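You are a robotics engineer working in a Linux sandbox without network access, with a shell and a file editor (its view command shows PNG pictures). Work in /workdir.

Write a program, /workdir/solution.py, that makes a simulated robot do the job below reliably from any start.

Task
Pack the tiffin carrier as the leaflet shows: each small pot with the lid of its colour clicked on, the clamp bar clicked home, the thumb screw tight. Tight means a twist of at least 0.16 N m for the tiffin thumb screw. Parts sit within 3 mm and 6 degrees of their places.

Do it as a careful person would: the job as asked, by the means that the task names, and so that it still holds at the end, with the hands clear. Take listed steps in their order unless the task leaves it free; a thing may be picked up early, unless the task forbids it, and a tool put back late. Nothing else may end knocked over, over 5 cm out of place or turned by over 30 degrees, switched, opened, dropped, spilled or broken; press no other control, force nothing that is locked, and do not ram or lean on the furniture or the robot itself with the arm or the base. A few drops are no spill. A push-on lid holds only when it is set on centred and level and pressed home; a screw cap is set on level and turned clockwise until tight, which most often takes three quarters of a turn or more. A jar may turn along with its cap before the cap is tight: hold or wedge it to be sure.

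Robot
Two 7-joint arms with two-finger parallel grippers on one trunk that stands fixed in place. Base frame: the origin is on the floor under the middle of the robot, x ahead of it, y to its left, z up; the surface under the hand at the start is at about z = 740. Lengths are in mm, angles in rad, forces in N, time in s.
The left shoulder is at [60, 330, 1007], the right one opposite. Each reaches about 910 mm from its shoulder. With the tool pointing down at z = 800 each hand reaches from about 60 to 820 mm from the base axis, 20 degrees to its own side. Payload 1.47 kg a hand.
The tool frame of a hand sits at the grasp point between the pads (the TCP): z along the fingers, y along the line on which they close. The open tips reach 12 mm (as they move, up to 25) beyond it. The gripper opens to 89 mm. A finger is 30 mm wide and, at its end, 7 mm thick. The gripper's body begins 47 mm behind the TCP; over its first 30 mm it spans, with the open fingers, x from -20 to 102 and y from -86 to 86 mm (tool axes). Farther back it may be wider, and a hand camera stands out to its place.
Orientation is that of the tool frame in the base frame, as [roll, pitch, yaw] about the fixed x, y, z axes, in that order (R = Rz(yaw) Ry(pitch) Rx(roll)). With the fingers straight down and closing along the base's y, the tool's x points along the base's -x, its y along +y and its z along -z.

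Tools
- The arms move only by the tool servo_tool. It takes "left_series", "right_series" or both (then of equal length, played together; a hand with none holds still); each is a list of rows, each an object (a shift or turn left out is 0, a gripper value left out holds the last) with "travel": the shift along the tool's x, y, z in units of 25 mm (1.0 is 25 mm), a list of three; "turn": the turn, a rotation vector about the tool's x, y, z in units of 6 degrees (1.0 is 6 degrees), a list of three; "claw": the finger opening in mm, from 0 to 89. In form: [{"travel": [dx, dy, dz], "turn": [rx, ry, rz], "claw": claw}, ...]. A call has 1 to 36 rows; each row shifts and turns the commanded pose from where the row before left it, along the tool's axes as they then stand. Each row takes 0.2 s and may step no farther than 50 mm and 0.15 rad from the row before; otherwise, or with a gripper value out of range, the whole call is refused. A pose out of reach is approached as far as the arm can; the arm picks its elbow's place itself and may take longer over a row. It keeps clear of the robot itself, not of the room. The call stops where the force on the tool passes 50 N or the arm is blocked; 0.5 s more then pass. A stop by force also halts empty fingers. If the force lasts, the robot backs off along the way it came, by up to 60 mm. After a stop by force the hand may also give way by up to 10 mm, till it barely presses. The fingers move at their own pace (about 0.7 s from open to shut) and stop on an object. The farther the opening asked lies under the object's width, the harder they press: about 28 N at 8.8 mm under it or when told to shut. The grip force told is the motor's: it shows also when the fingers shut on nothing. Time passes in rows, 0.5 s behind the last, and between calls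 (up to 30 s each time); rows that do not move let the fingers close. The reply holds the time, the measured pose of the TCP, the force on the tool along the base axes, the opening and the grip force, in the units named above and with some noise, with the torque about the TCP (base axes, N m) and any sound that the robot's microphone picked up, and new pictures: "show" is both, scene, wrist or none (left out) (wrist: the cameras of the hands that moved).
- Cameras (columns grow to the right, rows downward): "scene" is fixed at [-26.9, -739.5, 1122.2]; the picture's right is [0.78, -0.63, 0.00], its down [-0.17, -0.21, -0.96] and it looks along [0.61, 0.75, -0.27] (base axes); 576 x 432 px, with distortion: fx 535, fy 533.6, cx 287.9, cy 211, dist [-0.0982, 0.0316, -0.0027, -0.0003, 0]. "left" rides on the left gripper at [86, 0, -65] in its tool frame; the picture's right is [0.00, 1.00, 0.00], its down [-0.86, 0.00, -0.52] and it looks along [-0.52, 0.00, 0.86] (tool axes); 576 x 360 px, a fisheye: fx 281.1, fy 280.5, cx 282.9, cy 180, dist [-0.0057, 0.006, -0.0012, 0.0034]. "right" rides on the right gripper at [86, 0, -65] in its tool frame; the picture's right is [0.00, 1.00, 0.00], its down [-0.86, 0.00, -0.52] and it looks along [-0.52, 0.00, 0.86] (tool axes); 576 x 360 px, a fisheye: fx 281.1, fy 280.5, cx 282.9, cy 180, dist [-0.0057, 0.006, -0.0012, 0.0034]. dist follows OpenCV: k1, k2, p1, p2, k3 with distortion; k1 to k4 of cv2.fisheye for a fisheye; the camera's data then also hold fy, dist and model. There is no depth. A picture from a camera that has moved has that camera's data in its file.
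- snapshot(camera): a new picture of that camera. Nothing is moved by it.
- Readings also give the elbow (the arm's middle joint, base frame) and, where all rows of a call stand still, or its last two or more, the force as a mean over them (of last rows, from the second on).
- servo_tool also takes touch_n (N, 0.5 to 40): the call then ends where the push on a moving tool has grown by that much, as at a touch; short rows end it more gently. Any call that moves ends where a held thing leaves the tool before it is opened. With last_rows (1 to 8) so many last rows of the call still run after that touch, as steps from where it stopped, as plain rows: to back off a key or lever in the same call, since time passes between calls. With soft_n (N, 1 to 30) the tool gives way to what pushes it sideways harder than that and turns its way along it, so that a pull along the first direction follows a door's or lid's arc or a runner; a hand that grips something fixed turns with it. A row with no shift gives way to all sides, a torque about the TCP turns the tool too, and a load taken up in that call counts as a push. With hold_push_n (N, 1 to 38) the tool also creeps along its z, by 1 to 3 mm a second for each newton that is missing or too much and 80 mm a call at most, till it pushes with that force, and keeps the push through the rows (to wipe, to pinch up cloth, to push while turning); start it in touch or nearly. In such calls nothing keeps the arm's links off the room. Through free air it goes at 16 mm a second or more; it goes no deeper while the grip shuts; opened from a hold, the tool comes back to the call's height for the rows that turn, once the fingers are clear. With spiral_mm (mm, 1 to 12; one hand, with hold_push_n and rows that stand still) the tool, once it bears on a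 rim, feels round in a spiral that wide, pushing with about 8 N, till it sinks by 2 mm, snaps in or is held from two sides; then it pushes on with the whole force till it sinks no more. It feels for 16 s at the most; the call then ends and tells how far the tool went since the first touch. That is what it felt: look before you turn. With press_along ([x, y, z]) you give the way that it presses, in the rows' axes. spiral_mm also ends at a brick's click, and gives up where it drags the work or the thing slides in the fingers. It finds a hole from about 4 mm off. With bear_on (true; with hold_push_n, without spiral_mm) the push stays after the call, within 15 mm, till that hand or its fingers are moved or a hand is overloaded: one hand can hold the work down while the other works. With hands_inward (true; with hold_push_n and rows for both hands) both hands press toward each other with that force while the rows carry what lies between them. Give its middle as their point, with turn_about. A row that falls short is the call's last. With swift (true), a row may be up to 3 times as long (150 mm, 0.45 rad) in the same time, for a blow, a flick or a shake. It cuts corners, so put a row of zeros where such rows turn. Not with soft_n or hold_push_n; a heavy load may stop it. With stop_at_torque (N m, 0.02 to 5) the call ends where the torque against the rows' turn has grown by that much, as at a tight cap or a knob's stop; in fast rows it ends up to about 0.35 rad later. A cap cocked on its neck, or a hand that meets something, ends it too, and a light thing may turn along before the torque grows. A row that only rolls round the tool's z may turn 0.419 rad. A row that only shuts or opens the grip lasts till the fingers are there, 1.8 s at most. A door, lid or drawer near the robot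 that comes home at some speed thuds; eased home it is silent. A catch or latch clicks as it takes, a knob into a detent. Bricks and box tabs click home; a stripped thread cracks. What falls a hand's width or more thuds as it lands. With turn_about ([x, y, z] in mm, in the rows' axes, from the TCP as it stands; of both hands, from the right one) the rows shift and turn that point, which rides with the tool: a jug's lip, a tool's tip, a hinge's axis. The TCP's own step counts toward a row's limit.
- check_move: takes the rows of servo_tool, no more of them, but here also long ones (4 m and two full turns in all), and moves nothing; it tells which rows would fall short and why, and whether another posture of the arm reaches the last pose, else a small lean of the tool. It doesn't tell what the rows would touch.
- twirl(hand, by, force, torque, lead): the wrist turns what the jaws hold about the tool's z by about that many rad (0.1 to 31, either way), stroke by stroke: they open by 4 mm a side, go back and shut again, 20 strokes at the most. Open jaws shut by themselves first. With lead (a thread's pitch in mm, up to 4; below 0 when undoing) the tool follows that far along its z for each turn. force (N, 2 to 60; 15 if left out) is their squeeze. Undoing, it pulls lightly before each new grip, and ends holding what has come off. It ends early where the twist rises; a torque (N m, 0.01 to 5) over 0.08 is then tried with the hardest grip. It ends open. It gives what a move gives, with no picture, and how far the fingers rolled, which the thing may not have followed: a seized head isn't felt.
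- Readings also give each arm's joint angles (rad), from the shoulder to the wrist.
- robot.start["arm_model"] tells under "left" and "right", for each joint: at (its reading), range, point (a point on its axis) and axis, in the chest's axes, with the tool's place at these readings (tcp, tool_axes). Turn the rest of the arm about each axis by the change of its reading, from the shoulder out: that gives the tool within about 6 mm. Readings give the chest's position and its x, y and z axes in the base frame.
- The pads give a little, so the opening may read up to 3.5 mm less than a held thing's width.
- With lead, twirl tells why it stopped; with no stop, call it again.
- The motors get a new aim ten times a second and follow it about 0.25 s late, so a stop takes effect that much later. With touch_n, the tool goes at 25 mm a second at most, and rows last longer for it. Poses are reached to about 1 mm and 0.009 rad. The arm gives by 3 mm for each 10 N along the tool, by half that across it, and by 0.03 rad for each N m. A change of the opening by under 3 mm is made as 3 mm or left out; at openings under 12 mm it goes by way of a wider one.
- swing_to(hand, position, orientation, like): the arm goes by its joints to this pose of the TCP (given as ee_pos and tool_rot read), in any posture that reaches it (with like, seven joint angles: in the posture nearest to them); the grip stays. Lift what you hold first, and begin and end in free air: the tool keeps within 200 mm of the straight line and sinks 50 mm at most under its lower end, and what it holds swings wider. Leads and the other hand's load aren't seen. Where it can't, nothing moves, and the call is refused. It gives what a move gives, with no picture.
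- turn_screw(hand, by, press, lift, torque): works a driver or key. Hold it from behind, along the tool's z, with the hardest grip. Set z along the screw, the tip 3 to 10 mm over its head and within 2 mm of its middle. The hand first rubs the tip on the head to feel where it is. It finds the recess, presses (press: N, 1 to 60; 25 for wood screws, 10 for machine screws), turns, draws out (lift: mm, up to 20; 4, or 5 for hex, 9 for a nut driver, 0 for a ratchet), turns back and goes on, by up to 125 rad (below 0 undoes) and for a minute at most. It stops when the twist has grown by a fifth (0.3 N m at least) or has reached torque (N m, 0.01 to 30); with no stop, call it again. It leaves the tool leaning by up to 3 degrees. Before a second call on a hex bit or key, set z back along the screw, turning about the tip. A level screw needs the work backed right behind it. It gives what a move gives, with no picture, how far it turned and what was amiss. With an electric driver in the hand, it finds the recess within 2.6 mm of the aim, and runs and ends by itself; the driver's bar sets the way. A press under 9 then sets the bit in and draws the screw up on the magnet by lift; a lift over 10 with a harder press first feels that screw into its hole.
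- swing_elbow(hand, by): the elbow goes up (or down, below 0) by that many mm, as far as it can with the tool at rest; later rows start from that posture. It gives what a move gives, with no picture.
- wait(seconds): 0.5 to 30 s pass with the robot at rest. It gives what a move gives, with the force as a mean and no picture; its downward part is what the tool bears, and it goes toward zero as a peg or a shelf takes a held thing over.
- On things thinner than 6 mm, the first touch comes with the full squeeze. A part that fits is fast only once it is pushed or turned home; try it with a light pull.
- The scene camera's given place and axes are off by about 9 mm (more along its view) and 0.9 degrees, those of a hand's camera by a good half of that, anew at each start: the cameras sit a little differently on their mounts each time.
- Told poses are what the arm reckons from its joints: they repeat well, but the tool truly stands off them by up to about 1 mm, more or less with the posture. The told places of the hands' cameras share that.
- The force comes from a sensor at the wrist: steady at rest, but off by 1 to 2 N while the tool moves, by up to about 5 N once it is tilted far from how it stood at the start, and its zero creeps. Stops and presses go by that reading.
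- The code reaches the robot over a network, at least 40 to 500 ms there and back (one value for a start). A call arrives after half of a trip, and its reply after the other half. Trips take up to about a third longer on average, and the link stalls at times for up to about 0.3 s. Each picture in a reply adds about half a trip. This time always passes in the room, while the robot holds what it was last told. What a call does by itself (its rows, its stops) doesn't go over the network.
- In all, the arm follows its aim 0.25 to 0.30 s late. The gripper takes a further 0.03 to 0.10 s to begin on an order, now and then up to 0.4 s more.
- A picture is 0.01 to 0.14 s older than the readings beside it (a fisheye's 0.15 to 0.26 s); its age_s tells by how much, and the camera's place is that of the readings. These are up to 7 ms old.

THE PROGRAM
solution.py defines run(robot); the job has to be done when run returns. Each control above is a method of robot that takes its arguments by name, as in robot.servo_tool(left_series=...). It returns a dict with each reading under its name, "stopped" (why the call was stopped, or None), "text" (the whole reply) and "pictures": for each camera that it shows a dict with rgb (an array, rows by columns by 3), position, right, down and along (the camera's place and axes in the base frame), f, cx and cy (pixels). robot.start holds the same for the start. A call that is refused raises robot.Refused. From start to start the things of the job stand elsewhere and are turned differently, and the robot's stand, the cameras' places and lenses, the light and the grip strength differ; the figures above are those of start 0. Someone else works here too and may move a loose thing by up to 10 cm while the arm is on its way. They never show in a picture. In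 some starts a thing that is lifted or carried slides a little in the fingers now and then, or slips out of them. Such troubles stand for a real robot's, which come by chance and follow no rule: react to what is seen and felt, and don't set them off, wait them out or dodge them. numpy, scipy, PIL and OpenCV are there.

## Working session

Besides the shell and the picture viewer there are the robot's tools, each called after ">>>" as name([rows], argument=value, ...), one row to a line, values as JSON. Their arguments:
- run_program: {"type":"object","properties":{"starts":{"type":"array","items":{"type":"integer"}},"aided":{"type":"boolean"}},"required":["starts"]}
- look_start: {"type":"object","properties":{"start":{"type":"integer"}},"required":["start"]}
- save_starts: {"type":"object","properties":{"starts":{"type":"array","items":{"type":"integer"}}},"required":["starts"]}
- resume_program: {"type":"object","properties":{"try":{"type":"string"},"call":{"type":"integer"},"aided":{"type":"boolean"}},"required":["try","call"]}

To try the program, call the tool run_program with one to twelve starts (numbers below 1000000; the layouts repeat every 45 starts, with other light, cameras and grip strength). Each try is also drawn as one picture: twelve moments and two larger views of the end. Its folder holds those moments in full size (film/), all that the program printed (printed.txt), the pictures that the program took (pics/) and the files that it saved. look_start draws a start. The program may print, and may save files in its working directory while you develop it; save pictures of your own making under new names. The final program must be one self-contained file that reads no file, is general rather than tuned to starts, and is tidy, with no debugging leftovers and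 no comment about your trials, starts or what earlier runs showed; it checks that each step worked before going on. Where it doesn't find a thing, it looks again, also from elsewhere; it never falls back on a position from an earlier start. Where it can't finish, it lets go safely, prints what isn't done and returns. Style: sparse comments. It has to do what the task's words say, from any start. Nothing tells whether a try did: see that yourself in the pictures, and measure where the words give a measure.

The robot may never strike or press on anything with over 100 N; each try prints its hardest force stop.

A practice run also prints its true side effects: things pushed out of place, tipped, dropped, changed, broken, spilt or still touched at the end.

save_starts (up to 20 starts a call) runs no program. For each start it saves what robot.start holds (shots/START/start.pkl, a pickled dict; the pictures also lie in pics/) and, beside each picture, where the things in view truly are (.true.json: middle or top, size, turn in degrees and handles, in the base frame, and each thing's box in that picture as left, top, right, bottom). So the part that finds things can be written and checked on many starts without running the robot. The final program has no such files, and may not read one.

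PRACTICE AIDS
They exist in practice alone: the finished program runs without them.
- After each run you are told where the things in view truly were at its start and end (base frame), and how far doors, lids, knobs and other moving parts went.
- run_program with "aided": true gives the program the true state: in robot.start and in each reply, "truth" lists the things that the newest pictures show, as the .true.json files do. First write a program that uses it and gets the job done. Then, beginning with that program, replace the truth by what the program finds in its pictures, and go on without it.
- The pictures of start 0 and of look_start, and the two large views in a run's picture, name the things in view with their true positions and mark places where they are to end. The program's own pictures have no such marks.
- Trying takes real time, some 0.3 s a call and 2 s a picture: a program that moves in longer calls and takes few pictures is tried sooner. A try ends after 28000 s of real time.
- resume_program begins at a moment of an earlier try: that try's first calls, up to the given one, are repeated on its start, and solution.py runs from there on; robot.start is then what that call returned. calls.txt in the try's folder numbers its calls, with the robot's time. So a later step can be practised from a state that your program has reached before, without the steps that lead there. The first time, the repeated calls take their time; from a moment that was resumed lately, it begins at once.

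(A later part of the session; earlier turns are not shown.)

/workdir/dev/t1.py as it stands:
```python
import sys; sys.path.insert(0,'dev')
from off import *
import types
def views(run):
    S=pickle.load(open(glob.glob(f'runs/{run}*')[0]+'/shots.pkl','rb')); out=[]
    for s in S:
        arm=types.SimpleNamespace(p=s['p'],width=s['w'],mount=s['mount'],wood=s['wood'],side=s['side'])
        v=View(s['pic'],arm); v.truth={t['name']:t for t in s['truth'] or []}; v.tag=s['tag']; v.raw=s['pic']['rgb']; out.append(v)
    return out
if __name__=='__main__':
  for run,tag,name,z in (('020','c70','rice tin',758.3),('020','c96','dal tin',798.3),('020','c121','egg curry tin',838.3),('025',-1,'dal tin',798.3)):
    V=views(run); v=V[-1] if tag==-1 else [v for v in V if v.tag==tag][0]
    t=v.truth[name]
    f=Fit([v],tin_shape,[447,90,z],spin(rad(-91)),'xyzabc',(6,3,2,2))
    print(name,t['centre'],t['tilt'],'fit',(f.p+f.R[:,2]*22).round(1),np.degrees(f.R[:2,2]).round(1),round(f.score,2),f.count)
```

```bash
cd /workdir && cat src/a_head.py src/b_dims.py src/c_arm.py src/d_view.py
```

```text
"""Packs the tiffin carrier in the order of its leaflet. Lengths in mm, angles in rad, base frame."""
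import copy
from collections import namedtuple
from functools import lru_cache

import cv2
import numpy as np
from scipy.spatial.transform import Rotation

rad, norm = np.radians, np.linalg.norm
UP = np.array([0.0, 0.0, 1.0])
DOWN = np.diag([-1.0, 1.0, -1.0])


class Trouble(Exception):
    """A step has gone wrong; it may be tried again."""


def turn(vector):
    return cv2.Rodrigues(np.asarray(vector, float))[0]


def rotvec(R):
    return Rotation.from_matrix(R).as_rotvec()


def spin(angle):
    return turn(UP * angle)


def heading(angle):
    return np.array([np.cos(angle), np.sin(angle), 0.0])


def bearing(v):
    return np.arctan2(v[1], v[0])


def wrap(angle, period=2 * np.pi):
    return (angle + period / 2) % period - period / 2


def unit(v):
    return v / norm(v)


def at(p, z):
    return np.array([p[0], p[1], z], float)


def down(yaw):
    """Fingers down, the camera looking towards this bearing."""
    return spin(yaw) @ DOWN


def yaw_of(R):
    return bearing(R[:, 1]) - np.pi / 2


def align(a, b):
    """The smallest turn that takes direction a to direction b."""
    axis = np.cross(a, b)
    return turn(axis / max(norm(axis), 1e-9) * np.arctan2(norm(axis), a @ b))


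def angle_between(R, other):
    return norm(rotvec(R.T @ other))


def tip_depth(opening):
    """How far the finger tips reach beyond the TCP."""
    return float(np.interp(opening, [0, 20, 34, 42, 60, 75, 89], [24.4, 25.1, 24.6, 23.8, 21.0, 17.3, 12.2]))


BOARD, TABLE, OVERHEAD, CRUISE = 752.0, 740.0, 988.0, 1010.0
TIN_RADIUS, TIN_WALL, TIN_HEIGHT, TIN_PITCH, TIN_FLOOR, LUG_TOP = 57.3, 56.2, 45.0, 40.0, 5.0, 38.3
BASE_HEIGHT, FRAME_HEIGHT = 6.3, 209.0
COMPARTMENT, CAP_SEAT, BAR_SEAT = 33.0, 16.0, 197.0
SCREW_ON_BAR, SCREW_LOOSE, SCREW_TIGHT = 43.5, 34.5, 27.0
# In the frame's axes: the board's middle and half size. In the board's: the screw's holder and the bar's rests.
BOARD_MIDDLE, BOARD_HALF = np.array([0.0, -50.0, 0.0]), np.array([430.0, 165.0])
FIXTURES = [(385, -60, 22, 15), (305, 85, 12, 22), (385, 85, 12, 22)]


# ---------------------------------------------------------------- arms

UPRIGHT = [-0.2, -0.5, 0.0, 2.15, 0.0, 1.5, 0.0]


class Arm:
    def __init__(self, robot, side, state):
        self.robot, self.side, self.state = robot, side, state
        model = robot.start['arm_model'][side]
        chest = np.array(robot.start['chest position'])
        self.rest, self.limits = np.array(model['at']), np.array(model['range'])
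        self.points = np.array(model['point']) + chest
        self.axes = np.array([unit(np.array(a)) for a in model['axis']])
        self.tcp = np.array(model['tcp']) + chest
        self.tool = Rotation.from_matrix(np.array(model['tool_axes']).T).as_matrix()
        self.shoulder, self.sign = self.points[0], 1 if side == 'left' else -1
        self.mount, self.wood, self.snapped = np.zeros(7), WOOD, False
        self.aim = self.p, self.R

    def reading(self, name):
        return np.array(self.state[f'{self.side}_{name}'], float)

    p = property(lambda self: self.reading('ee_pos'))
    R = property(lambda self: Rotation.from_euler('xyz', self.reading('tool_rot')).as_matrix())
    q = property(lambda self: self.reading('joint angles'))
    width = property(lambda self: float(self.reading('width')))
    force = property(lambda self: self.reading('ft_force'))
    squeezing = property(lambda self: self.reading('grasp_force') > 0.35)

    def call(self, control, **args):
        reply = getattr(self.robot, control)(**args)
        self.state.update(reply)
        self.snapped |= 'snap' in reply['text']
        if control != 'servo_tool':
            self.aim = self.p, self.R
        return reply

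    def roll(self, p, R):
        """The wrist's roll away from the middle of its range."""
        return wrap(yaw_of(R) - bearing(p - self.shoulder) - np.pi)

    def spare(self, p, R=DOWN):
        """How much farther out the hand could reach at this pose."""
        p = p - 230 * (R[:, 2] + UP)
        return np.interp(p[2], [770, 900, 960, 1030, 1100], [718, 702, 686, 658, 620]) - norm((p - self.shoulder)[:2])

    def within(self, p):
        return p + min(0, self.spare(p)) * heading(bearing(p - self.shoulder))

    def chain(self, q):
        R, t, points, axes = np.eye(3), np.zeros(3), [], []
        for point, axis, change in zip(self.points, self.axes, q - self.rest):
            points.append(R @ point + t)
            axes.append(R @ axis)
            step = turn(axis * change)
            R, t = R @ step, t + R @ (point - step @ point)
        return R @ self.tcp + t, R @ self.tool, np.array(points), np.array(axes)

    def solve(self, p, R, q):
        """Joint angles near q for this pose, the last joint unbounded; None if out of reach."""
        q = q.copy()
        for _ in range(40):
            here, axes_here, points, axes = self.chain(q)
            error = np.r_[(p - here) / 300, rotvec(R @ axes_here.T)]
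            if norm(error) < 1e-3:
                return q
            J = np.c_[np.cross(axes, here - points) / 300, axes].T
            step = J.T @ np.linalg.solve(J @ J.T + 2e-3 * np.eye(6), error)
            q += step * min(1, 0.4 / np.abs(step).max())
            q[:6] = np.clip(q[:6], self.limits[:6, 0], self.limits[:6, 1])
        return None

    def path(self, p, R, step=45.0, laps=0):
        """Poses along a straight line, the turn split into a lean and a roll about the tool's z."""
        p0, R0 = self.aim
        lean = rotvec(align(R0[:, 2], R[:, 2]))
        roll = rotvec((turn(lean) @ R0).T @ R)[2] + 2 * np.pi * laps
        n = int(max(1, np.ceil(norm(p - p0) / step), np.ceil(np.hypot(norm(lean), roll) / 0.14)))
        return [(p0 + (p - p0) * s, turn(lean * s) @ R0 @ spin(roll * s)) for s in np.arange(1, n + 1) / n]

    def follow(self, poses, q):
        for p, R in poses[len(poses) % 3 or 3:][::3] + poses[-1:]:
            q = self.solve(p, R, q)
            if q is None:
                break
        return q

    def play(self, poses, claw=None, **options):
        """Rows count from the commanded pose, which the reading strays from a little: the aim keeps track of it."""
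        for first in range(0, len(poses), 36):
            (p0, R0), rows = self.aim, []
            for p, R in poses[first:first + 36]:
                rows.append({'travel': (R0.T @ (p - p0) / 25).tolist(), 'turn': (rotvec(R0.T @ R) / rad(6)).tolist()})
                p0, R0 = p, R
            if claw is not None:
                rows[0]['claw'] = float(claw)
            reply = self.rows(rows, **options)
            self.aim = self.p, self.R
            if reply['stopped'] or norm(self.p - p) > 10:
                break
            if norm(self.p - p) < 1.6 and angle_between(R, self.R) < 0.015:
                self.aim = p + 0.3 * (self.p - p), R @ turn(0.3 * rotvec(R.T @ self.R))
        return reply

    def rows(self, rows, **options):
        return self.call('servo_tool', **{self.side + '_series': rows}, **options)

    def go(self, p, R=None, step=45.0, claw=None, **options):
        """Straight to a pose, rolling the way that keeps the last joint within its range."""
        p, R = np.array(p, float), self.R if R is None else R
        laps = 0
        if angle_between(self.R, R) > 0.1 or norm((p - self.p)[:2]) > 30:
            q = self.follow(self.path(p, R), self.q)
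            if q is not None and abs(q[6]) > np.pi:
                _, tool, _, axes = self.chain(q)
                laps = -int(np.sign(q[6] * (axes[6] @ tool[:, 2])))
        return self.play(self.path(p, R, step, laps), claw, **options)

    def move(self, p, R=None, **options):
        """A move through free air."""
        stopped = self.go(p, R, **options)['stopped']
        if stopped:
            raise Trouble(stopped)

    def rise(self, z, step=30.0):
        if self.p[2] < z - 2:
            if self.spare(at(self.p, z)) < 0 and self.p[2] < 840:
                self.move(at(self.p, 860), step=step)
            self.move(self.within(at(self.p, z)), step=step)

    def retire(self):
        """Out of the other arm's way, with the elbow straight up."""
        self.rise(1075)
        try:
            self.call('swing_to', hand=self.side, position=[310, 390 * self.sign, 1090], orientation=[np.pi, 0, 0],
                      like=UPRIGHT)
        except self.robot.Refused:
            self.move([320, 340 * self.sign, 1090], down(np.pi))

    def travel(self, p, R, **options):
        """Over the carrier to a pose at least as high. An elbow that strays towards the wall is set right first."""
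        if self.sign * (self.reading('elbow') - self.shoulder)[1] > 150 or abs(self.q[0]) > 2.4:
            self.retire()
        self.rise(CRUISE)
        self.move(self.within(p), R, **options)

    def settle(self, p, R):
        for _ in range(3):
            if norm(self.p - p) < 0.8 and angle_between(self.R, R) < 0.006:
                break
            self.move(p, R)

    def feel(self, p, R, step, force):
        """Moves till it touches something; tells whether it did."""
        stopped = self.go(p, R, step=step, touch_n=force)['stopped']
        if stopped and 'as was asked' not in stopped:
            raise Trouble(stopped)
        return bool(stopped)

    def grip(self, opening):
        return self.rows([{'claw': float(np.clip(opening, 0, 89))}])

    def press(self, force):
        """From a light touch, pushes down till something snaps or the force is reached, and comes back.

        The arm gives way askew under an upright load, so the rows lead along that way and nothing is dragged.
        """
        tcp, _, points, axes = self.chain(self.q)
        J = np.cross(axes, tcp - UP * tip_depth(self.width) - points)
        way = J.T @ J[:, 2]
        travel, rest, steps = self.R.T @ way / way[2] * 2 / 25, self.force[2] - 2, 0
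        while steps < 18 and not self.snapped and self.force[2] - rest < force:
            self.rows([{'travel': (-travel).tolist()}, {}])
            steps += 1
        self.rows([{'travel': travel.tolist()}] * steps + [{}])
        self.aim = self.p, self.R

    def twist(self, torque):
        """Grips and rolls clockwise in small steps till this twist is felt, then lets go; tells whether it was."""
        opening, rest = self.width, self.reading('torque')[2]
        self.grip(0)
        for _ in range(90):
            self.rows([{'turn': [0, 0, 0.15]}, {}, {}])
            felt = self.reading('torque')[2] - rest
            if felt >= torque:
                break
        self.grip(opening)
        self.aim = self.p, self.R
        return felt >= torque

    def look(self):
        return View(self.rows([{}], show='wrist')['pictures'][self.side], self)


# ---------------------------------------------------------------- pictures

CAMERA_AT = np.array([86.3, 0.0, -64.2])
CAMERA_AXES = np.array([[0, 1, 0], [-0.856, 0, -0.517], [-0.517, 0, 0.856]]).T
OPPONENT = np.array([[0.58, 0.58, 0.58], [1.4, -1.4, 0], [0.8, 0.8, -1.6]], np.float32).T
# Tints are log(R/G), log(G/B), balanced on the board's wood. Colours: least and most hue, least saturation.
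WOOD = np.array([0.19, 0.2])
COLOURS = {'red': (-45, 25, 0.2), 'orange': (48, 65.5, 0.55), 'yellow': (66, 100, 0.42), 'green': (105, 180, 0.24)}


def sample(image, pixels):
    flat = np.asarray(pixels, np.float32).reshape(pixels.shape[0], -1, 2)
    values = cv2.remap(image, flat[..., 0], flat[..., 1], cv2.INTER_LINEAR, borderValue=0)
    return values.reshape(pixels.shape[:-1] + image.shape[2:])


class View:
    """A hand camera's picture; its place follows from the tool's pose and the arm's mount estimate."""

    def __init__(self, picture, arm):
        self.arm, self.p, self.width = arm, arm.p, arm.width
        self.rgb = cv2.GaussianBlur(picture['rgb'].astype(np.float32), (0, 0), 0.6)
        self.colour = self.rgb @ OPPONENT
        self.tint, self.paints = -np.diff(np.log(self.rgb + 8), axis=2), {}
        told = np.array([picture[k] for k in ('right', 'down', 'along')]).T
        self.told_axes = Rotation.from_matrix(told).as_matrix()
        self.R = Rotation.from_matrix(told @ CAMERA_AXES.T).as_matrix()
        self.focal = np.array([picture['f'], picture.get('fy', picture['f'])])
        self.middle = np.array([picture['cx'], picture['cy']])
        self.dist = np.r_[np.array(picture['dist'], float)[:4][::-1], 1.0]
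        self.clear = self.clear_pixels()

    @property
    def eye(self):
        return self.p + self.R @ (CAMERA_AT + self.arm.mount[3:6])

    @property
    def axes(self):
        return self.told_axes @ turn(self.arm.mount[:3])

    def project(self, points):
        d = (np.asarray(points, float) - self.eye) @ self.axes
        r = np.hypot(d[..., 0], d[..., 1]) + 1e-9
        angle = np.arctan2(r, d[..., 2])
        stretch = angle * np.polyval(self.dist, np.minimum(angle, 1.3) ** 2) / r * (1 + self.arm.mount[6])
        return d[..., :2] * stretch[..., None] * self.focal + self.middle

    def read(self, layer, points):
        """The layer's values at these points, and how well each point is seen."""
        pixels = self.project(points)
        weight = (sample(self.clear, pixels) > 0.99) * np.clip((620 - norm(points - self.eye, axis=-1)) / 250, 0, 1)
        return sample(layer, pixels), weight.astype(np.float32)

    def painted(self, colour):
        if colour not in self.paints:
            least, most, saturation = COLOURS[colour]
            u, v = np.moveaxis(self.tint - self.arm.wood + WOOD, 2, 0)
            hue = np.degrees(np.arctan2(v, u))
            share = (hue > least) * (hue < most) * np.clip((np.hypot(u, v) - saturation) / 0.12 + 0.5, 0, 1)
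            self.paints[colour] = share.astype(np.float32)
        return self.paints[colour]

    def blank(self, mask, points):
        points = points[(points - self.eye) @ self.axes[:, 2] > 0.1 * norm(points - self.eye, axis=1)]
        if len(points) > 2:
            cv2.fillConvexPoly(mask, cv2.convexHull(self.project(points).astype(np.int32)), 0)

    def without(self, points):
        """This view with the body that spans these points masked out."""
        view = copy.copy(self)
        view.clear = self.clear.copy()
        self.blank(view.clear, points)
        return view

    def clear_pixels(self):
        """Where the picture shows the room rather than the fingers or the lens's dark corners."""
        rows, columns = self.rgb.shape[:2]
        clear = np.zeros((rows, columns), np.uint8)
        cv2.circle(clear, tuple(self.middle.astype(int).tolist()), 280, 1, -1)
        clear[[0, 1, -2, -1]] = clear[:, [0, 1, -2, -1]] = 0
        half, tip = self.width / 2, tip_depth(self.width)
        margin = 1.0 if self.arm.mount.any() else 5.0
        for side in (-1, 1):
            pad = [(x * (15 + margin), side * (half + y), tip + z) for x in (-1, 1)
                   for y, z in ((-margin, margin), (7 + margin, margin), (-margin, -40), (12 + margin, -40))]
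            link = [(x * (16 + margin), side * y, z) for x in (-1, 1)
                    for y, z in ((half, tip - 38), (half + 32, tip - 38), (half + 40, tip - 52), (0, -55), (50, -75))]
            for part in (pad, link):
                self.blank(clear, self.p + np.array(part) @ self.R.T)
        return clear.astype(np.float32)

    def seek(self, points, tangents, kind, reach):
        """The edge nearest to each point of a curve: its pixel, the curve's normal and the edge's strength."""
        pixels = self.project(points)
        along = self.project(points + tangents * 0.1) - pixels
        along /= norm(along, axis=1, keepdims=True) + 1e-9
        normal = along[:, ::-1] * [1, -1]
        zoom = np.ones(len(points))
        if kind == 'ridge':
            zoom = np.clip(0.8 * self.focal[0] / norm(points - self.eye, axis=1), 1, 2.5)
        offsets = np.arange(-reach - 2, reach + 2.1, 0.5)
        grid = pixels[:, None] + (normal * zoom[:, None])[:, None] * offsets[:, None]
        profile = sum(sample(self.colour, grid + along[:, None] * k) for k in (-1, 0, 1)) / 3
        if kind == 'ridge':
            light = profile[..., 0]
            response = light[:, 4:-4] - 0.7 * np.maximum(light[:, :-8], light[:, 8:]) \
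                - 0.3 * np.minimum(light[:, :-8], light[:, 8:])
        else:
            change = profile[:, 5:-3] - profile[:, 3:-5]
            response = norm(change * ([0.3, 1, 1] if kind == 'hue' else [1, 1, 1]), axis=2)
        offsets = offsets[4:-4]
        peaks = (response[:, 1:-1] >= response[:, :-2]) & (response[:, 1:-1] > response[:, 2:])
        merit = response[:, 1:-1] * peaks * np.exp(-0.7 * (offsets[1:-1] / reach) ** 2)
        best, row = merit.argmax(1) + 1, np.arange(len(points))
        low, top, high = (response[row, best + k] for k in (-1, 0, 1))
        shift = offsets[best] + 0.25 * np.clip((high - low) / np.maximum(2 * top - low - high, 1e-6), -1, 1)
        found = pixels + normal * (shift * zoom)[:, None]
        seen = sample(self.clear, np.stack([pixels, found], 1)).min(1) > 0.99
        strength = np.where(merit.max(1) > 0, np.clip(top / 12, 0, 1), 0)
        return found[seen], normal[seen], strength[seen], seen


# ---------------------------------------------------------------- outlines
# A shape gives its visible curves (points, tangents, kind of edge) for an eye in the thing's own frame.

def arc(radius, z, kind, middle=0.0, half=np.pi, spacing=2.5):
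    angles = middle + np.linspace(-half, half, int(max(6, 2 * half * radius / spacing)), endpoint=False)
    cos, sin = np.cos(angles), np.sin(angles)
    return np.c_[radius * cos, radius * sin, np.full(len(cos), z)], np.c_[-sin, cos, 0 * cos], kind


def line(a, b, kind='step', spacing=2.5):
    a, b = np.array(a, float), np.array(b, float)
    s = np.linspace(0.1, 0.9, int(max(2, norm(b - a) / spacing)))[:, None]
    return a + (b - a) * s, np.tile(unit(b - a), (len(s), 1)), kind


def drum(eye, radius, bottom, top, kind):
    """The silhouette of a cylinder."""
    towards, half = bearing(eye), np.arccos(min(1, radius / max(norm(eye[:2]), 1e-6)))
    spacing = min(2.5, radius / 10)
    curves = [arc(radius, z, kind, towards + np.pi, np.pi - half, spacing) for z, faces in
              ((top, eye[2] > top), (bottom, eye[2] < bottom)) if faces]
    if half > 0.1:
        curves += [arc(radius, z, kind, towards, half, spacing) for z, faces in
                   ((top, eye[2] > top), (bottom, eye[2] < bottom)) if not faces]
        for side in (radius * heading(towards - half), radius * heading(towards + half)):
            curves.append(line(at(side, bottom), at(side, top), kind, spacing))
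    return curves


def residuals(marks, R, p):
    return np.concatenate([((view.project(p + points @ R.T) - found) * normal).sum(1) * weight
                           for view, points, found, normal, weight in marks])


def adjust(misfit, x, scale, stiffness):
    """One robust least-squares step from x, each unknown drawn to zero by its stiffness."""
    error = misfit(x)
    J = np.stack([(misfit(x + 0.05 * nudge) - error) / 0.05 for nudge in np.eye(len(x))], 1)
    step = np.zeros(len(x))
    for _ in range(12):
        weighted = J.T / (1 + ((error + J @ step) / scale) ** 2)
        step = -np.linalg.solve(weighted @ J + stiffness * np.eye(len(x)), weighted @ error + stiffness * x)
    return x + step


def surest(fits):
    return max(fits, key=lambda fit: fit.score)


class Fit:
    """A shape's pose, fitted to the edges in some views. It may shift along x, y, z and turn about them: a, b, c."""

    def __init__(self, views, shape, p, R=None, free='xy', reaches=(8, 4, 2.5, 2), axes=np.eye(3), pivot=0.0):
        self.p, self.R, self.axes, self.pivot = np.array(p, float), np.eye(3) if R is None else R, axes, pivot
        self.score, self.count, self.marks = 0.0, 0, []
        index = ['xyzabc'.index(letter) for letter in free]
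        for reach in reaches:
            self.marks = self.gather(views, shape, reach)
            self.count = sum(len(mark[1]) for mark in self.marks)
            if self.count < 12:
                self.score = 0.0
                return
            x = adjust(lambda x: residuals(self.marks, *self.moved(index, x)), np.zeros(len(index)), reach / 4, 0.02)
            self.R, self.p = self.moved(index, x)
            weight = np.concatenate([mark[4] for mark in self.marks])
            self.score = np.mean(weight * (np.abs(residuals(self.marks, self.R, self.p)) < 0.9 * weight))

    def doubted(self):
        """Marks the fit down, so that one with fewer freedoms wins where it does about as well."""
        self.score -= 0.06
        return self

    def moved(self, index, x):
        change = np.zeros(6)
        change[index] = x
        R = turn(self.axes @ change[3:] / 50) @ self.R
        return R, self.p + self.axes @ change[:3] + (self.R[:, 2] - R[:, 2]) * self.pivot

    def gather(self, views, shape, reach):
        marks = []
        for view in views:
            curves, own = shape(self.R.T @ (view.eye - self.p)), []
            for kind in sorted({curve[2] for curve in curves}):
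                points, tangents = (np.vstack([curve[k] for curve in curves if curve[2] == kind]) for k in (0, 1))
                found, normal, weight, seen = view.seek(self.p + points @ self.R.T, tangents @ self.R.T, kind, reach)
                own.append((points[seen], found, normal, weight))
            marks.append((view, *map(np.concatenate, zip(*own))))
        return [mark for mark in marks if len(mark[1])]
```

```bash
cd /workdir && cat src/e_shapes.py src/f_maps.py src/g_things.py; cat dev/mk.py; cat dev/dv2.py
```

```text
def tin_rim(eye):
    return [arc(TIN_RADIUS, TIN_HEIGHT, 'ridge')]


def tin_lugs(eye):
    curves = []
    for end in (-1, 1):
        slope = -end * unit(eye - [end * 65, 0, LUG_TOP])[[0, 2]]
        start = 60.5 + (TIN_HEIGHT - LUG_TOP + 1) * max(0, slope[0] / abs(slope[1]))
        if start < 67:
            curves += [line([end * start, y, LUG_TOP], [end * 71, y, LUG_TOP], 'ridge', 0.7) for y in (-10.8, 10.8)]
    return curves


def tin_shape(eye):
    return tin_rim(eye) + tin_lugs(eye)


def dividers():
    return [line(UP * 17, at(50 * heading(angle), 17), 'ridge', 1.2) for angle in rad([45, 135, 225, 315])]


def frame_shape(level=0.0):
    """The frame's outline above this height; the uprights stand on its x axis."""
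    def shape(eye):
        curves = [] if level else [arc(58, BASE_HEIGHT, 'step')]
        for end in (-1, 1):
            corners = np.array([[end * x, y, 0] for x in (61.3, 64.3) for y in (-7.5, 7.5)])
            angles = [wrap(bearing(corner - eye) - bearing(corners.mean(0) - eye)) for corner in corners]
            for corner in corners[[np.argmin(angles), np.argmax(angles)]]:
                curves.append(line(at(corner, level + 5), at(corner, 198), 'step', 2.5 if not level else 1.5))
            curves.append(line([end * 62.8, -4.5, FRAME_HEIGHT], [end * 62.8, 4.5, FRAME_HEIGHT], 'ridge', 0.7))
        return curves
    return shape


def pot_shape(eye):
    return drum(eye, 16.9, 1.7, 24.1, 'hue') + [arc(16.2, 24, 'ridge', bearing(eye), 1.3, 1.2)]


def pot_rim(eye):
    return [arc(16.2, 24, 'ridge', spacing=1.2)]


def cap_shape(eye):
    return drum(eye, 19.6, 0.8, 11.6, 'hue')


def cap_top(eye):
    return [arc(19.4, 11.6, 'step', spacing=1.5)]


def laddoo_shape(eye):
    middle = np.array([0, 0, 15.3])
    distance = norm(eye - middle)
    points, tangents, kind = arc(16.8 * np.sqrt(1 - (16.8 / distance) ** 2), 16.8 ** 2 / distance, 'hue', spacing=1.5)
    R = align(UP, unit(eye - middle))
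    return [(middle + points @ R.T, tangents @ R.T, kind)]


def lid_shape(eye):
    return [arc(58.6, 7.2, 'step')] + drum(eye, 11.2, 10.5, 25.3, 'step')


def bar_shape(eye):
    curves = [arc(5.1, 16, 'step', spacing=1), arc(11, 16, 'step', bearing(eye) + np.pi, 1.2, 1)]
    for end in (-1, 1):
        curves += [line([end * x, -y, 12], [end * x, y, 12], spacing=1)
                   for x, y in ((68.5, 11.8), (65.4, 8.6), (60.3, 8.6))]
        for side in (-1, 1):
            curves += [line([end * a, side * y, 12], [end * b, side * y, 12], spacing=1.5)
                       for a, b, y in ((12, 57, 8.6), (56, 68.5, 11.8))]
    return curves


def screw_shape(eye):
    """Origin in the middle of the head, z away from the shank."""
    curves = screw_head(eye)
    for points, tangents, kind in drum(eye, 3.9, -30.5, -12, 'hue'):
        through = points + (eye - points) * ((-7 - points[:, 2]) / (eye[2] - points[:, 2] + 1e-6))[:, None]
        seen = (points[:, 2] < -12.5) & ((eye[2] < -7) | (norm(through[:, :2], axis=1) > 16))
        if seen.any():
            curves.append((points[seen], tangents[seen], kind))
    return curves


def screw_head(eye):
    return drum(eye, 14.45, -6.7, 6.7, 'hue')


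def board_shape(eye):
    corners = [np.r_[BOARD_HALF * signs, 0] for signs in ((1, 1), (1, -1), (-1, -1), (-1, 1))]
    return [line(a, b, 'hue', 8) for a, b in zip(corners, corners[1:] + corners[:1])]


# ---------------------------------------------------------------- maps of where a thing may lie

CELL = 2.0


def ground(middle, half):
    x, y = (m + np.arange(-h, h + 1, CELL) for m, h in zip(middle[:2], np.broadcast_to(half, 2)))
    return np.stack(np.broadcast_arrays(x[:, None], y[None], middle[2]), -1)


def correlate(image, kernel):
    return cv2.filter2D(image.astype(np.float32), -1, kernel.astype(np.float32), borderType=cv2.BORDER_CONSTANT)


def edge_maps(views, points, curves, yaws=(0.0,)):
    """How well the edges, seen from above, follow a flat outline laid at each point, for each yaw."""
    outline, tangents = (np.vstack([curve[k] for curve in curves]) for k in (0, 1))
    layers = 0
    for view in views:
        image, weight = view.read(view.colour, points + UP * outline[:, 2].mean())
        weight = cv2.erode(weight, np.ones((3, 3)))
        along_x, along_y = np.gradient(image, axis=(0, 1))
        edge = ((along_x + 1j * along_y) ** 2).sum(-1)
        edge *= weight / (np.abs(edge) + 60)
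        layers = layers + np.dstack([edge.real, edge.imag, weight])
    layers = cv2.GaussianBlur(layers, (0, 0), 1.0)
    size, maps = int(norm(outline[:, :2], axis=1).max() / CELL) + 1, []
    for yaw in yaws:
        cells = np.round((outline @ spin(yaw).T)[:, :2] / CELL).astype(int) + size
        angle = 2 * (bearing(tangents.T) + yaw)
        kernel = np.zeros((2 * size + 1, 2 * size + 1, 3))
        np.add.at(kernel, tuple(cells.T), np.c_[-np.cos(angle), -np.sin(angle), np.ones(len(angle))] / len(angle))
        real, imaginary, weight = (correlate(layers[..., k], kernel[..., k]) for k in range(3))
        maps.append((real + imaginary) / (weight + 0.3))
    return np.array(maps)


def colour_map(views, points, colour, radius, levels):
    """How much of a stack of discs at each point has this colour."""
    disc = norm(ground(np.zeros(3), 20), axis=-1) <= radius
    votes = weights = 0
    for view in views:
        layer = view.painted(colour)
        for level in levels:
            image, weight = view.read(layer, points + UP * level)
            votes, weights = votes + image * weight, weights + weight
    return correlate(votes, disc) / (correlate(weights, disc) + 0.2 * disc.sum() * len(levels))


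def peaks(score, points, apart, count, least):
    score = score.copy()
    for _ in range(count):
        best = np.unravel_index(score.argmax(), score.shape)
        if score[best] < least:
            return
        yield best
        score[norm(points - points[best], axis=-1) < apart] = 0


def average(views, layers, points):
    """The weighted mean over the views of a layer along the last axis but one of the points."""
    values, weights = zip(*(view.read(layer, points) for view, layer in zip(views, layers)))
    return (np.array(values) * weights).sum((0, -1)) / (np.sum(weights, (0, -1)) + 1e-3)


def ridges(views, points, across):
    """How much brighter each row of points is than what lies beside it."""
    light = [view.colour[..., 0] for view in views]
    on, left, right = (average(views, light, points + k * across) for k in (0, -1, 1))
    return (on - (left + right) / 2) / (np.median(on) + 10)


# ---------------------------------------------------------------- things

YAWS = rad(np.arange(0, 360, 10))
Grasp = namedtuple('Grasp', 'p R opening width direct cost', defaults=(True, 0.0))


class Thing:
    """A loose part. Its origin is the middle of its underside; depth is how far the finger tips go below its top."""
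    free, loose, gripped, slid = 'xy', 'xyzab', 'xy', 'xyzb'
    offset, rest, round = 0.0, 0.0, True

    def __init__(self, name, colour=None):
        self.name, self.colour = name, colour
        self.p, self.R, self.leeway = None, np.eye(3), 2.0

    def take(self, fit):
        self.p, self.R = fit.p, fit.R

    def blocks(self):
        """Upright cylinders (x, y, top, radius) that hold it."""
        return [(*self.p[:2], self.p[2] + self.height + self.radius * norm(self.R[:2, 2]), self.radius)]

    def hull(self):
        return np.vstack([arc(self.radius + 2, z, 'step', spacing=self.radius / 4)[0] for z in (-1, self.height + 1)])

    def rests(self):
        """The ways it can be set down."""
        return [spin(yaw) for yaw in YAWS[::3]]

    def cue(self, views, points):
        return colour_map(views, points, self.colour, self.radius - 2, (2, self.height - 2))

    def share(self, views, colour, points):
        return average(views, [view.painted(colour) for view in views], points.reshape(1, -1, 3))[0]

    def likeness(self, views, fit):
        inside = fit.p + arc(0.75 * self.radius, self.height / 2, 'step')[0] @ fit.R.T
        return min(1.0, 3 * self.share(views, self.colour, inside))

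    def fit(self, views, p, R=None, free=None, reaches=(8, 4, 2.5, 2)):
        return Fit(views, self.shape, p, R, free or self.free, reaches)

    def guesses(self, views, p, inside):
        """Fits for each way it may rest there: on the board, on the table, or tipped over the board's edge."""
        fits = [self.fit(views, at(p, BOARD))] if inside > -12 else []
        if inside < 20 - self.radius:
            fits.append(self.fit(views, at(p, TABLE)))
        if -self.radius - 10 < inside < 5:
            fits.append(self.fit(views, at(p, BOARD - 4), free=self.loose).doubted())
        return fits

    def grasp(self, point, R, offset, depth, direct=True, cost=0.0, width=None):
        width = width or self.width
        return Grasp(point - R @ [offset, 0, tip_depth(width) - depth], R, max(width + 12, 20), width, direct, cost)

    def grasps(self):
        top, tilt = self.p + self.R[:, 2] * self.height, align(UP, self.R[:, 2])
        for yaw in YAWS:
            yield self.grasp(top, tilt @ down(yaw), self.offset, self.depth)
            for lean in rad([-30, -15, 15, 30]):
                R = tilt @ down(yaw) @ turn([0, lean, 0])
                yield self.grasp(top, R, -7 * np.sign(lean), self.depth - 2, False, 8 * abs(lean))


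class Pot(Thing):
    radius, height, shape = 17.0, 24.0, staticmethod(pot_shape)
    width, squeeze, opening, depth = 34.0, 29.0, 39.0, 9.5


class Cap(Thing):
    radius, height, shape = 20.0, 11.6, staticmethod(cap_shape)
    width, squeeze, opening, depth = 39.5, 33.0, 44.0, 9.0


class Laddoo(Thing):
    radius, height, shape, loose, slid = 17.0, 32.0, staticmethod(laddoo_shape), 'xyz', 'xyz'
    width, squeeze, opening, depth = 32.3, 30.6, 36.0, 19.5

    def cue(self, views, points):
        return colour_map(views, points, self.colour, 14, (15,))


class Lid(Thing):
    radius, height, shape, slid = 59.0, 26.0, staticmethod(lid_shape), 'xzb'
    width, squeeze, opening, depth = 24.0, 0.0, 35.0, 13.5
    ring = arc(58.6, 7.2, 'step')

    def blocks(self):
        return [(*self.p[:2], self.p[2] + 12 + 59 * norm(self.R[:2, 2]), 59), (*self.p[:2], self.p[2] + 26, 12)]

    def cue(self, views, points):
        return edge_maps(views, points, [self.ring])[0]

    def likeness(self, views, fit):
        rings = np.array([fit.p + arc(r, z, 'step', spacing=r / 3)[0][:16] @ fit.R.T for r, z in ((6, 25), (45, 9))])
        knob, plate = average(views, [view.colour[..., 0] for view in views], rings)
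        return float(np.clip(2.5 * (1 - knob / (plate + 1)), 0, 1))


class Frame(Thing):
    radius, height, free, shape = 60.0, FRAME_HEIGHT, 'xyc', staticmethod(frame_shape())
    ring = arc(58, BASE_HEIGHT, 'step')

    def cue(self, views, points):
        return edge_maps(views, points, [self.ring])[0]


class Tin(Thing):
    radius, height, free, shape, gripped, slid = 59.0, TIN_HEIGHT, 'xyc', staticmethod(tin_shape), 'zabc', 'zabc'
    width, squeeze, opening, depth, round = 5.7, 0.0, 16.0, 16.0, False
    ring = arc(TIN_RADIUS, TIN_HEIGHT, 'ridge')

    def blocks(self):
        return super().blocks() + [(*(self.p + self.R @ [end * 63, 0, 41]), 14) for end in (-1, 1)]

    def hull(self):
        return np.vstack([super().hull(), [(x, y, z) for x in (-73, 73) for y in (-13, 13) for z in (25, 40)]])

    def cue(self, views, points):
        level, raised = (edge_maps(views, points + UP * z, [self.ring])[0] for z in (0, 6))
        return np.maximum(level, 0.8 * raised)

    def fit(self, views, p, R=None, free=None, reaches=(8, 4, 2.5, 2)):
        if R is not None:
            return super().fit(views, p, R, free, reaches)
        rim = Fit(views, tin_rim, p, None, free or 'xy', reaches)
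        turns = np.array([(rim.R @ spin(yaw)).T for yaw in rad(np.arange(0, 180, 0.75))])
        lugs = np.array([(end * x, y, LUG_TOP) for end in (-1, 1) for x in range(63, 71) for y in (-10.8, 10.8)])
        best = ridges(views, rim.p + lugs @ turns, 4 * turns[:, 1:2]).argmax()
        return super().fit(views, rim.p, turns[best].T, (free or 'xy') + 'c', (2.5, 2))

    def likeness(self, views, fit):
        inside = fit.p + ground(UP * 36, 24) @ fit.R.T
        red, yellow = (self.share(views, colour, inside) for colour in ('red', 'yellow'))
        if self.colour:
            return float(np.clip(3 * yellow if self.colour == 'yellow' else 3 * red - yellow, 0, 1))
        ways = np.array([fit.R @ heading(rad(angle)) for angle in (45, 135, 225, 315)])
        walls = fit.p + fit.R[:, 2] * 17 + ways[:, None] * np.arange(6, 45)[:, None]
        divided = np.clip(np.median(ridges(views, walls, 3.5 * np.roll(ways, 1, 0)[:, None])) / 0.06 - 0.3, 0, 1)
        return float(np.clip(1 - 3 * max(red, yellow), 0, 1) * (divided if 'divided' in self.name else 1 - divided))

    def grasps(self):
        """By the wall, about midway between the lugs."""
        for side in (-90, 90):
            for off in (0, -15, 15, -45, 45):
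                angle = rad(side + off)
                rim = self.p + self.R @ at(TIN_WALL * heading(angle), TIN_HEIGHT)
                for way in (-1, 1):
                    R = self.R @ down(angle + way * np.pi / 2)
                    yield self.grasp(rim, R, 0, self.depth, abs(off) < 20, abs(off) / 5)


class Bar(Thing):
    radius, height, free, shape, gripped, slid = 69.0, 16.0, 'xyc', staticmethod(bar_shape), 'xyc', 'xyzbc'
    width, squeeze, opening, depth, round = 21.9, 0.0, 34.0, 13.0, False
    yaws = rad(np.arange(0, 180, 7.5))

    def blocks(self):
        return [(*(self.p + self.R @ [x, 0, 16]), 15) for x in np.linspace(-58, 58, 7)]

    def hull(self):
        return np.array([(x, y, z) for x in (-70, 0, 70) for y in (-14, 14) for z in (0, 16)], float)

    def cue(self, views, points):
        return edge_maps(views, points + UP * 6, bar_shape(UP * 300), self.yaws).max(0)

    def likeness(self, views, fit):
        return 1.0

    def guesses(self, views, p, inside):
        maps = edge_maps(views, ground(p + UP * 6, 80), bar_shape(UP * 300), self.yaws)
        R = spin(self.yaws[maps[:, 40, 40].argmax()])
        fits = [self.fit(views, at(p, z), R, reaches=(5, 3, 2)) for z in (BOARD + 10, BOARD, TABLE)]
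        best = surest(fits)
        return fits + [self.fit(views, best.p, best.R, 'xyzabc', (4, 2.5, 2)).doubted()]

    def grasps(self):
        for yaw in (0, np.pi):
            for lean in rad([0, -20, 20]):
                R = self.R @ down(yaw) @ turn([0, lean, 0])
                yield self.grasp(self.p + self.R[:, 2] * 16, R, 0, self.depth - 15 * abs(lean), not lean, 8 * abs(lean))


class Screw(Thing):
    """Its origin is the middle of its head, and its z points away from the shank."""
    radius, height, free, shape, slid = 16.0, 15.0, 'xyc', staticmethod(screw_shape), 'xy'
    width, squeeze, rest, holder = 29.7, 0.0, 14.8, None

    def blocks(self):
        return [(*(self.p - self.R[:, 2] * s + UP * r), r) for s, r in ((0, 16), (18, 6), (27, 6))]

    def hull(self):
        return np.vstack([arc(r, z, 'step')[0] for r, z in ((17, 8), (17, -8), (6, -32))])

    def rests(self):
        return [R @ turn([0, pitch, 0]) for R in super().rests() for pitch in (-np.pi / 2, np.pi / 2)]

    def cue(self, views, points):
        return colour_map(views, points, self.colour, 11, (8, 18))

    def likeness(self, views, fit):
        return min(1.0, 1.5 * self.share(views, self.colour, fit.p - fit.R[:, 2] * np.arange(0, 29, 2)[:, None]))

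    def guesses(self, views, p, inside):
        """Lying level, leaning on its tip, on its head or in its holder."""
        layers, fits = [view.painted(self.colour) for view in views], []
        for floor in [z for z, may in ((BOARD, inside > -12), (TABLE, inside < 10)) if may]:
            for height, slope in ((14.8, 0), (16.4, 0.445)):
                head = at(p, floor + height)
                ways = np.array([unit(heading(angle) + UP * slope) for angle in rad(np.arange(0, 360, 6))])
                shank = average(views, layers, head - ways[:, None] * np.arange(12, 30, 1.5)[:, None])
                fits += [self.fit(views, head, align(UP, ways[best])) for best in peaks(shank, ways, 0.7, 2, 0.05)]
            fits.append(self.fit(views, at(p, floor + 7), DOWN, 'xy'))
        if norm((p - self.holder)[:2]) < 25:
            fits.append(self.fit(views, at(p, BOARD + 29), None, 'xy'))
        if inside > 30:
            return fits
        best = max(fits, key=lambda fit: fit.score * self.likeness(views, fit))
        loose = self.fit(views, best.p, best.R, 'xyzabc', (6, 3, 2)).doubted()
        return fits + [loose] if norm(loose.p - best.p) < 8 else fits

    def grasps(self):
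        """By the head with the camera on the head's side, so that a level hand sets it upright; else by the shank."""
        axis = self.R[:, 2]
        if axis[2] > 0.9:
            for yaw in YAWS:
                yield self.grasp(self.p, down(yaw), 0, 5)
        elif axis[2] < -0.9:
            for yaw in YAWS:
                yield self.grasp(self.p - 24 * axis, down(yaw) @ turn([0, rad(-35), 0]), -2, 4, False, 0, 8)
        else:
            for way in (-1, 1):
                for lean in rad([0, -25, -12, 15, 30]):
                    R = down(bearing(way * axis)) @ turn([0, lean, 0])
                    direct = way < 0 and rad(60) < np.arccos(axis[2]) + lean < rad(97)
                    yield self.grasp(self.p, R, 7 * way, 6, direct, 8 * abs(lean))
                yield self.grasp(self.p - 22 * axis, down(bearing(way * axis)), -9 * way, 5, False, 3, 8)
import sys,glob,pickle,base64,py_compile
# usage: mk.py final | mk.py [last] [run step]
src=''.join(open(f).read() for f in sorted(glob.glob('/workdir/src/*.py')))
a=sys.argv[1:]
if a!=['final']:
    res=None
    if len(a)>1:
        st=pickle.load(open(glob.glob(f'/workdir/runs/{a[1]}*')[0]+'/states.pkl','rb'))[int(a[2])]
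        res=base64.b64encode(pickle.dumps(st)).decode(); print('resume at call',st[1])
    src+=f'\nRESUME={res!r}\nLAST={a[0] if a else 99}\n'+open('/workdir/dev/dbg.py').read()
import os
if os.environ.get('EXP'): src+=open('/workdir/dev/exp.py').read()
open('/workdir/solution.py','w').write(src); py_compile.compile('/workdir/solution.py',doraise=True)
import sys; sys.path.insert(0,'dev')
from t1 import *
S=pickle.load(open('dev/divided.pkl','rb')); rng=np.random.default_rng(0); rows=[]
for s in S:
    if s['w']>60: continue
    v=View(s['pic'],types.SimpleNamespace(p=s['p'],width=s['w'],mount=s['mount'],wood=s['wood']))
    t=[t for t in s['truth'] if t['name']=='divided tin'][0]; tp=at(t['centre'],878.3); R0=spin(rad(t['yaw']))
    held=[x for x in s['truth'] if x['centre'][2]>980]
    if not held: continue
    x=held[0]; r,h={'tiffin lid':(61,14),'laddoo':(19,17)}.get(x['name'],(22,7) if 'lid' in x['name'] else (19,13))
    v=v.without(np.vstack([x['centre']+arc(r,z,'step')[0] for z in(-h,h)]))
    d=at(rng.normal(0,.7,2),0); R=spin(rng.normal(0,.02))@R0
    a=Fit([v],lambda e:[Tin.ring],tp+d,R,'xy',(5,3,2)); b=Fit([v],lambda e:[Tin.ring]+dividers(),tp+d,R,'xyc',(5,3,2))
    rows.append((x['name'],a.count,a.score,*(a.p-tp)[:2],b.count,b.score,*(b.p-tp)[:2],np.degrees(rotvec(b.R@R0.T)[2])))
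for n in sorted({r[0] for r in rows}):
    a=np.array([r[1:] for r in rows if r[0]==n]); print(n,len(a),'\n  mean',a.mean(0),'\n  sd',a.std(0),'\n  min',a.min(0),'\n  max',a.max(0))
```

```bash
cd /workdir && timeout 250 python3 dev/dv2.py; cat dev/dv.py 2>/dev/null | head -30; cat dev/dbg.py
```

```text
laddoo 25 
  mean [124.8    0.91   0.19  -0.4  280.92   0.81   0.05  -0.19  -0.17] 
  sd [13.41  0.07  0.56  0.5  34.91  0.09  0.59  0.52  1.08] 
  min [ 89.     0.73  -1.08  -1.51 175.     0.65  -1.2   -1.32  -4.93] 
  max [138.     0.99   1.32   0.53 305.     0.95   1.2    0.7    0.87]
pickle pot 23 
  mean [132.87   0.85  -0.21  -0.14 296.7    0.91  -0.39  -0.08  -0.02] 
  sd [6.13 0.09 0.57 0.42 5.98 0.06 0.6  0.46 0.27] 
  min [126.     0.67  -1.11  -1.03 290.     0.79  -1.38  -1.2   -0.51] 
  max [144.     0.99   0.85   0.51 308.     0.99   0.82   0.96   0.47]
pickle pot lid 22 
  mean [135.32   0.85  -0.21  -0.14 299.32   0.89  -0.27  -0.08  -0.03] 
  sd [6.5  0.08 0.65 0.42 6.37 0.07 0.68 0.44 0.28] 
  min [126.     0.61  -1.61  -1.23 290.     0.7   -1.79  -1.21  -0.52] 
  max [144.     0.97   0.82   0.59 308.     0.99   0.87   0.66   0.42]


# ======== dev wrapper
import pickle, base64, time, traceback
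np.set_printoptions(precision=1, suppress=True, linewidth=220)
SHOTS=[]; TRUTH={}; LOG=open('log.txt','w'); NCALL=[0]
def log(*a): print(*a,file=LOG); LOG.flush()
def both(*a): print(*a); log(*a)
_call=Arm.call
def call(self,control,**args):
    r=_call(self,control,**args); NCALL[0]+=1
    seen=set()
    for t in r.get('truth') or []:
        if t['name'] not in seen: TRUTH[t['name']]=[]
        seen.add(t['name']); TRUTH[t['name']].append(t)
    n=len(args.get(self.side+'_series',[]))
    extra=[l[:110] for l in r['text'].split('\n') if not l.startswith(('left_','right_','chest','clock','stopped','stops so','picture')) and 'joints allow' not in l and l.strip()]
    log(f"  c{NCALL[0]} {self.side[0]} {control[:5]} n{n}",{k:v for k,v in args.items() if 'series' not in k and k!='hand'} or '','p',self.p,'yaw %.0f lean %.0f'%(np.degrees(wrap(yaw_of(self.R))),np.degrees(np.arccos(np.clip(-self.R[2,2],-1,1)))),'F',self.force,'T%.2f'%self.reading('torque')[2],'w',self.width,self.reading('grasp_force'),'q7 %.1f'%self.q[6],'E%d,%d,%d'%tuple(self.reading('elbow')),(r['stopped'] or '')[:90],extra or '')
    if control=='twirl': log('     TEXT',r['text'].split('right_elbow' if self.side=='right' else 'left_elbow')[-1].replace('\n',' | ')[-200:])
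    if args.get('show'):
        pic=dict(r['pictures'][self.side])
        SHOTS.append(dict(tag=f'c{NCALL[0]}',side=self.side,pic=pic,p=self.p,R=self.R,w=self.width,truth=r.get('truth'),mount=self.mount.copy(),wood=self.wood))
        log('  shot',len(SHOTS)-1)
    return r
Arm.call=call
NAME={'lid':'tiffin lid','clamp bar':'tiffin clamp bar','thumb screw':'tiffin thumb screw','frame':'tiffin frame','first laddoo':'laddoo','second laddoo':'laddoo'}
def err(t,p=None,R=None):
    p=t.p if p is None else p; R=t.R if R is None else R
    if p is None: return 'MISSING'
    c=p+R[:,2]*{Screw:-12,Bar:8,Frame:104}.get(type(t),t.height/2)
    tilt=np.degrees(np.arccos(np.clip(R[2,2],-1,1)))
    ts=TRUTH.get(NAME.get(t.name,t.name))
    if not ts: return f'{p} tilt {tilt:.0f}'
    x=min(ts,key=lambda x:norm((x['centre']-c)[:2]))
    dy=wrap(np.degrees(bearing(R[:,0]))-x['yaw'],180) if isinstance(t,(Tin,Bar,Frame)) else 0
    return f"{p} err {c-x['centre']} dyaw {dy:.1f} tilt {tilt:.0f}/{x['tilt']}"
def wrapm(cls,name,after):
    f=getattr(cls,name)
    def g(self,*a,**k):
        r=f(self,*a,**k); after(self,r,*a,**k); return r
    setattr(cls,name,g)
wrapm(Thing,'take',lambda s,r,fit:log('    take',s.name,err(s),'sc %.2f n %d'%(fit.score,fit.count)))
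wrapm(Hold,'measure',lambda s,r,v:log('    hold',s.thing.name,s.p,'ax',np.degrees(s.R[:2,2]),err(s.thing,*s.pose)))
wrapm(Job,'choose_grasp',lambda s,r,arm,t,f:log('     grasp',t.name,(g:=r[0]).p,'yaw %.0f lean %.0f'%(np.degrees(wrap(yaw_of(g.R))),np.degrees(np.arcsin(g.R[2,0]))),g.direct,g.width,'room %.1f'%r[1]))
wrapm(Scene,'still_there',lambda s,r,t,*v:r or log('    NOT THERE',t.name,err(t)))
wrapm(Scene,'search',lambda s,r,ts,*a,**k:log('    search',[t.name for t in ts] if len(ts)<3 else 'all','missing',[t.name for t in r]))
wrapm(Scene,'follow_carrier',lambda s,r,v:log('    carrier',r,s.top.name,err(s.top)))
wrapm(Job,'nested',lambda s,r,t,*a:log('    nested',r,LASTFIT[0],err(t)))
wrapm(Job,'in_compartment',lambda s,r,t,sh,a:log('    compartment',r,t.p-s.compartment(a),err(t)))
LASTFIT=[None]
wrapm(Job,'touch',lambda s,r,p,R:log('    touch',p,'met %.1f'%r))
wrapm(Job,'find_inside',lambda s,r,t,*a:isinstance(t,Cap) and log('    capoff',t.name,(t.p-s.compartment(0 if 'pickle' in t.name else np.pi))[:2]))
wrapm(Job,'lower',lambda s,r,p,*a:log('    lower',r,'want',p,'got',s.hold.pose[0]))
for nm in ('hunt','set_aside'):
    def mk(nm,f):
        def g(self,*a): both('  !!',nm,*[getattr(x,'name','') for x in a]); return f(self,*a)
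        return g
    setattr(Job,nm,mk(nm,getattr(Job,nm)))
_init=Trouble.__init__
Trouble.__init__=lambda s,*a:(both('  !! TROUBLE',NCALL[0],str(a[0])[:100]),_init(s,*a))[1]
def dump(job):
    b=job.scene.board
    if b is not None: b.marks=[]
    return dict(scene={k:v for k,v in job.scene.__dict__.items()},arms=[(a.mount,a.wood) for a in job.arms],arm=job.arm and job.arm.side)
def plain(job):
    s=job.scene; allt=[s.frame]+s.tins+s.pots+s.caps+s.laddoos+[s.lid,s.bar,s.screw]
    return dict(things={t.name:(t.p,t.R) for t in allt},packed=[t.name for t in s.packed],board=(s.board.p,s.board.R),arms=[(a.mount,a.wood) for a in job.arms],arm=job.arm and job.arm.side)
def restore(job,d):
    s=job.scene; allt={t.name:t for t in [s.frame]+s.loose}
    for n,(p,R) in d['things'].items(): allt[n].p,allt[n].R=p,R
    for n in d['packed']: s.pack(allt[n])
    s.board=Fit([],board_shape,*d['board']); s.screw.holder=s.board.p+s.board.R@FIXTURES[0][:3]
    for a,(m,w) in zip(job.arms,d['arms']): a.mount,a.wood=m,w
    job.arm={'left':job.left,'right':job.right,None:None}[d['arm']]
STATES={}
_steps=Job.steps
def steps(job):
    out=[]; L=_steps(job); first=0
    if RESUME:
        first,c,d=pickle.loads(base64.b64decode(RESUME)); restore(job,d); NCALL[0]=c
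    for k,(words,f,args,vital) in enumerate(L):
        def g(*a,k=k,f=f,words=words):
            log('STEP',k,words); t=time.time()
            r=f(*a)
            STATES[k+1]=(k+1,NCALL[0],plain(job)); pickle.dump(STATES,open('states.pkl','wb'))
            if k==0:
                for a_ in job.arms: log('    mount',a_.mount*[573,573,573,10,10,10,1000]/10)
                for t_ in [job.scene.frame]+job.scene.loose: log('    found',t_.name,err(t_))
            log('DONE',k,'call',NCALL[0],'%.0fs'%(time.time()-t),err(a[0]) if a else '')
            return r
        if first<=k<LAST: out.append(Step(words,g,args,vital))
    return out
Job.steps=steps
_run=run
def run(robot):
    t=time.time()
    try: _run(robot)
    except Exception: both(traceback.format_exc()[-900:])
    both('steps done',max(STATES,default=0),'calls',NCALL[0],'shots',len(SHOTS),'%.0fs'%(time.time()-t))
    for s in SHOTS: s['pic']={k:v for k,v in s['pic'].items()}
    pickle.dump(SHOTS,open('shots.pkl','wb'))

_fit=Fit.__init__
def fit_init(self,views,shape,p,R=None,free='xy',reaches=(8,4,2.5,2),axes=np.eye(3),pivot=0.0):
    _fit(self,views,shape,p,R,free,reaches,axes,pivot)
    if 'zab' in free: LASTFIT[0]=(self.p,np.degrees(self.R[:2,2]),round(self.score,2))
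    if axes is not None and not np.allclose(axes,np.eye(3)):
        log('      fit',free,reaches[0],'sc %.2f n %d'%(self.score,self.count),'dp',axes.T@(self.p-p),'dr',np.degrees(axes.T@rotvec(self.R@R.T)))
Fit.__init__=fit_init
```

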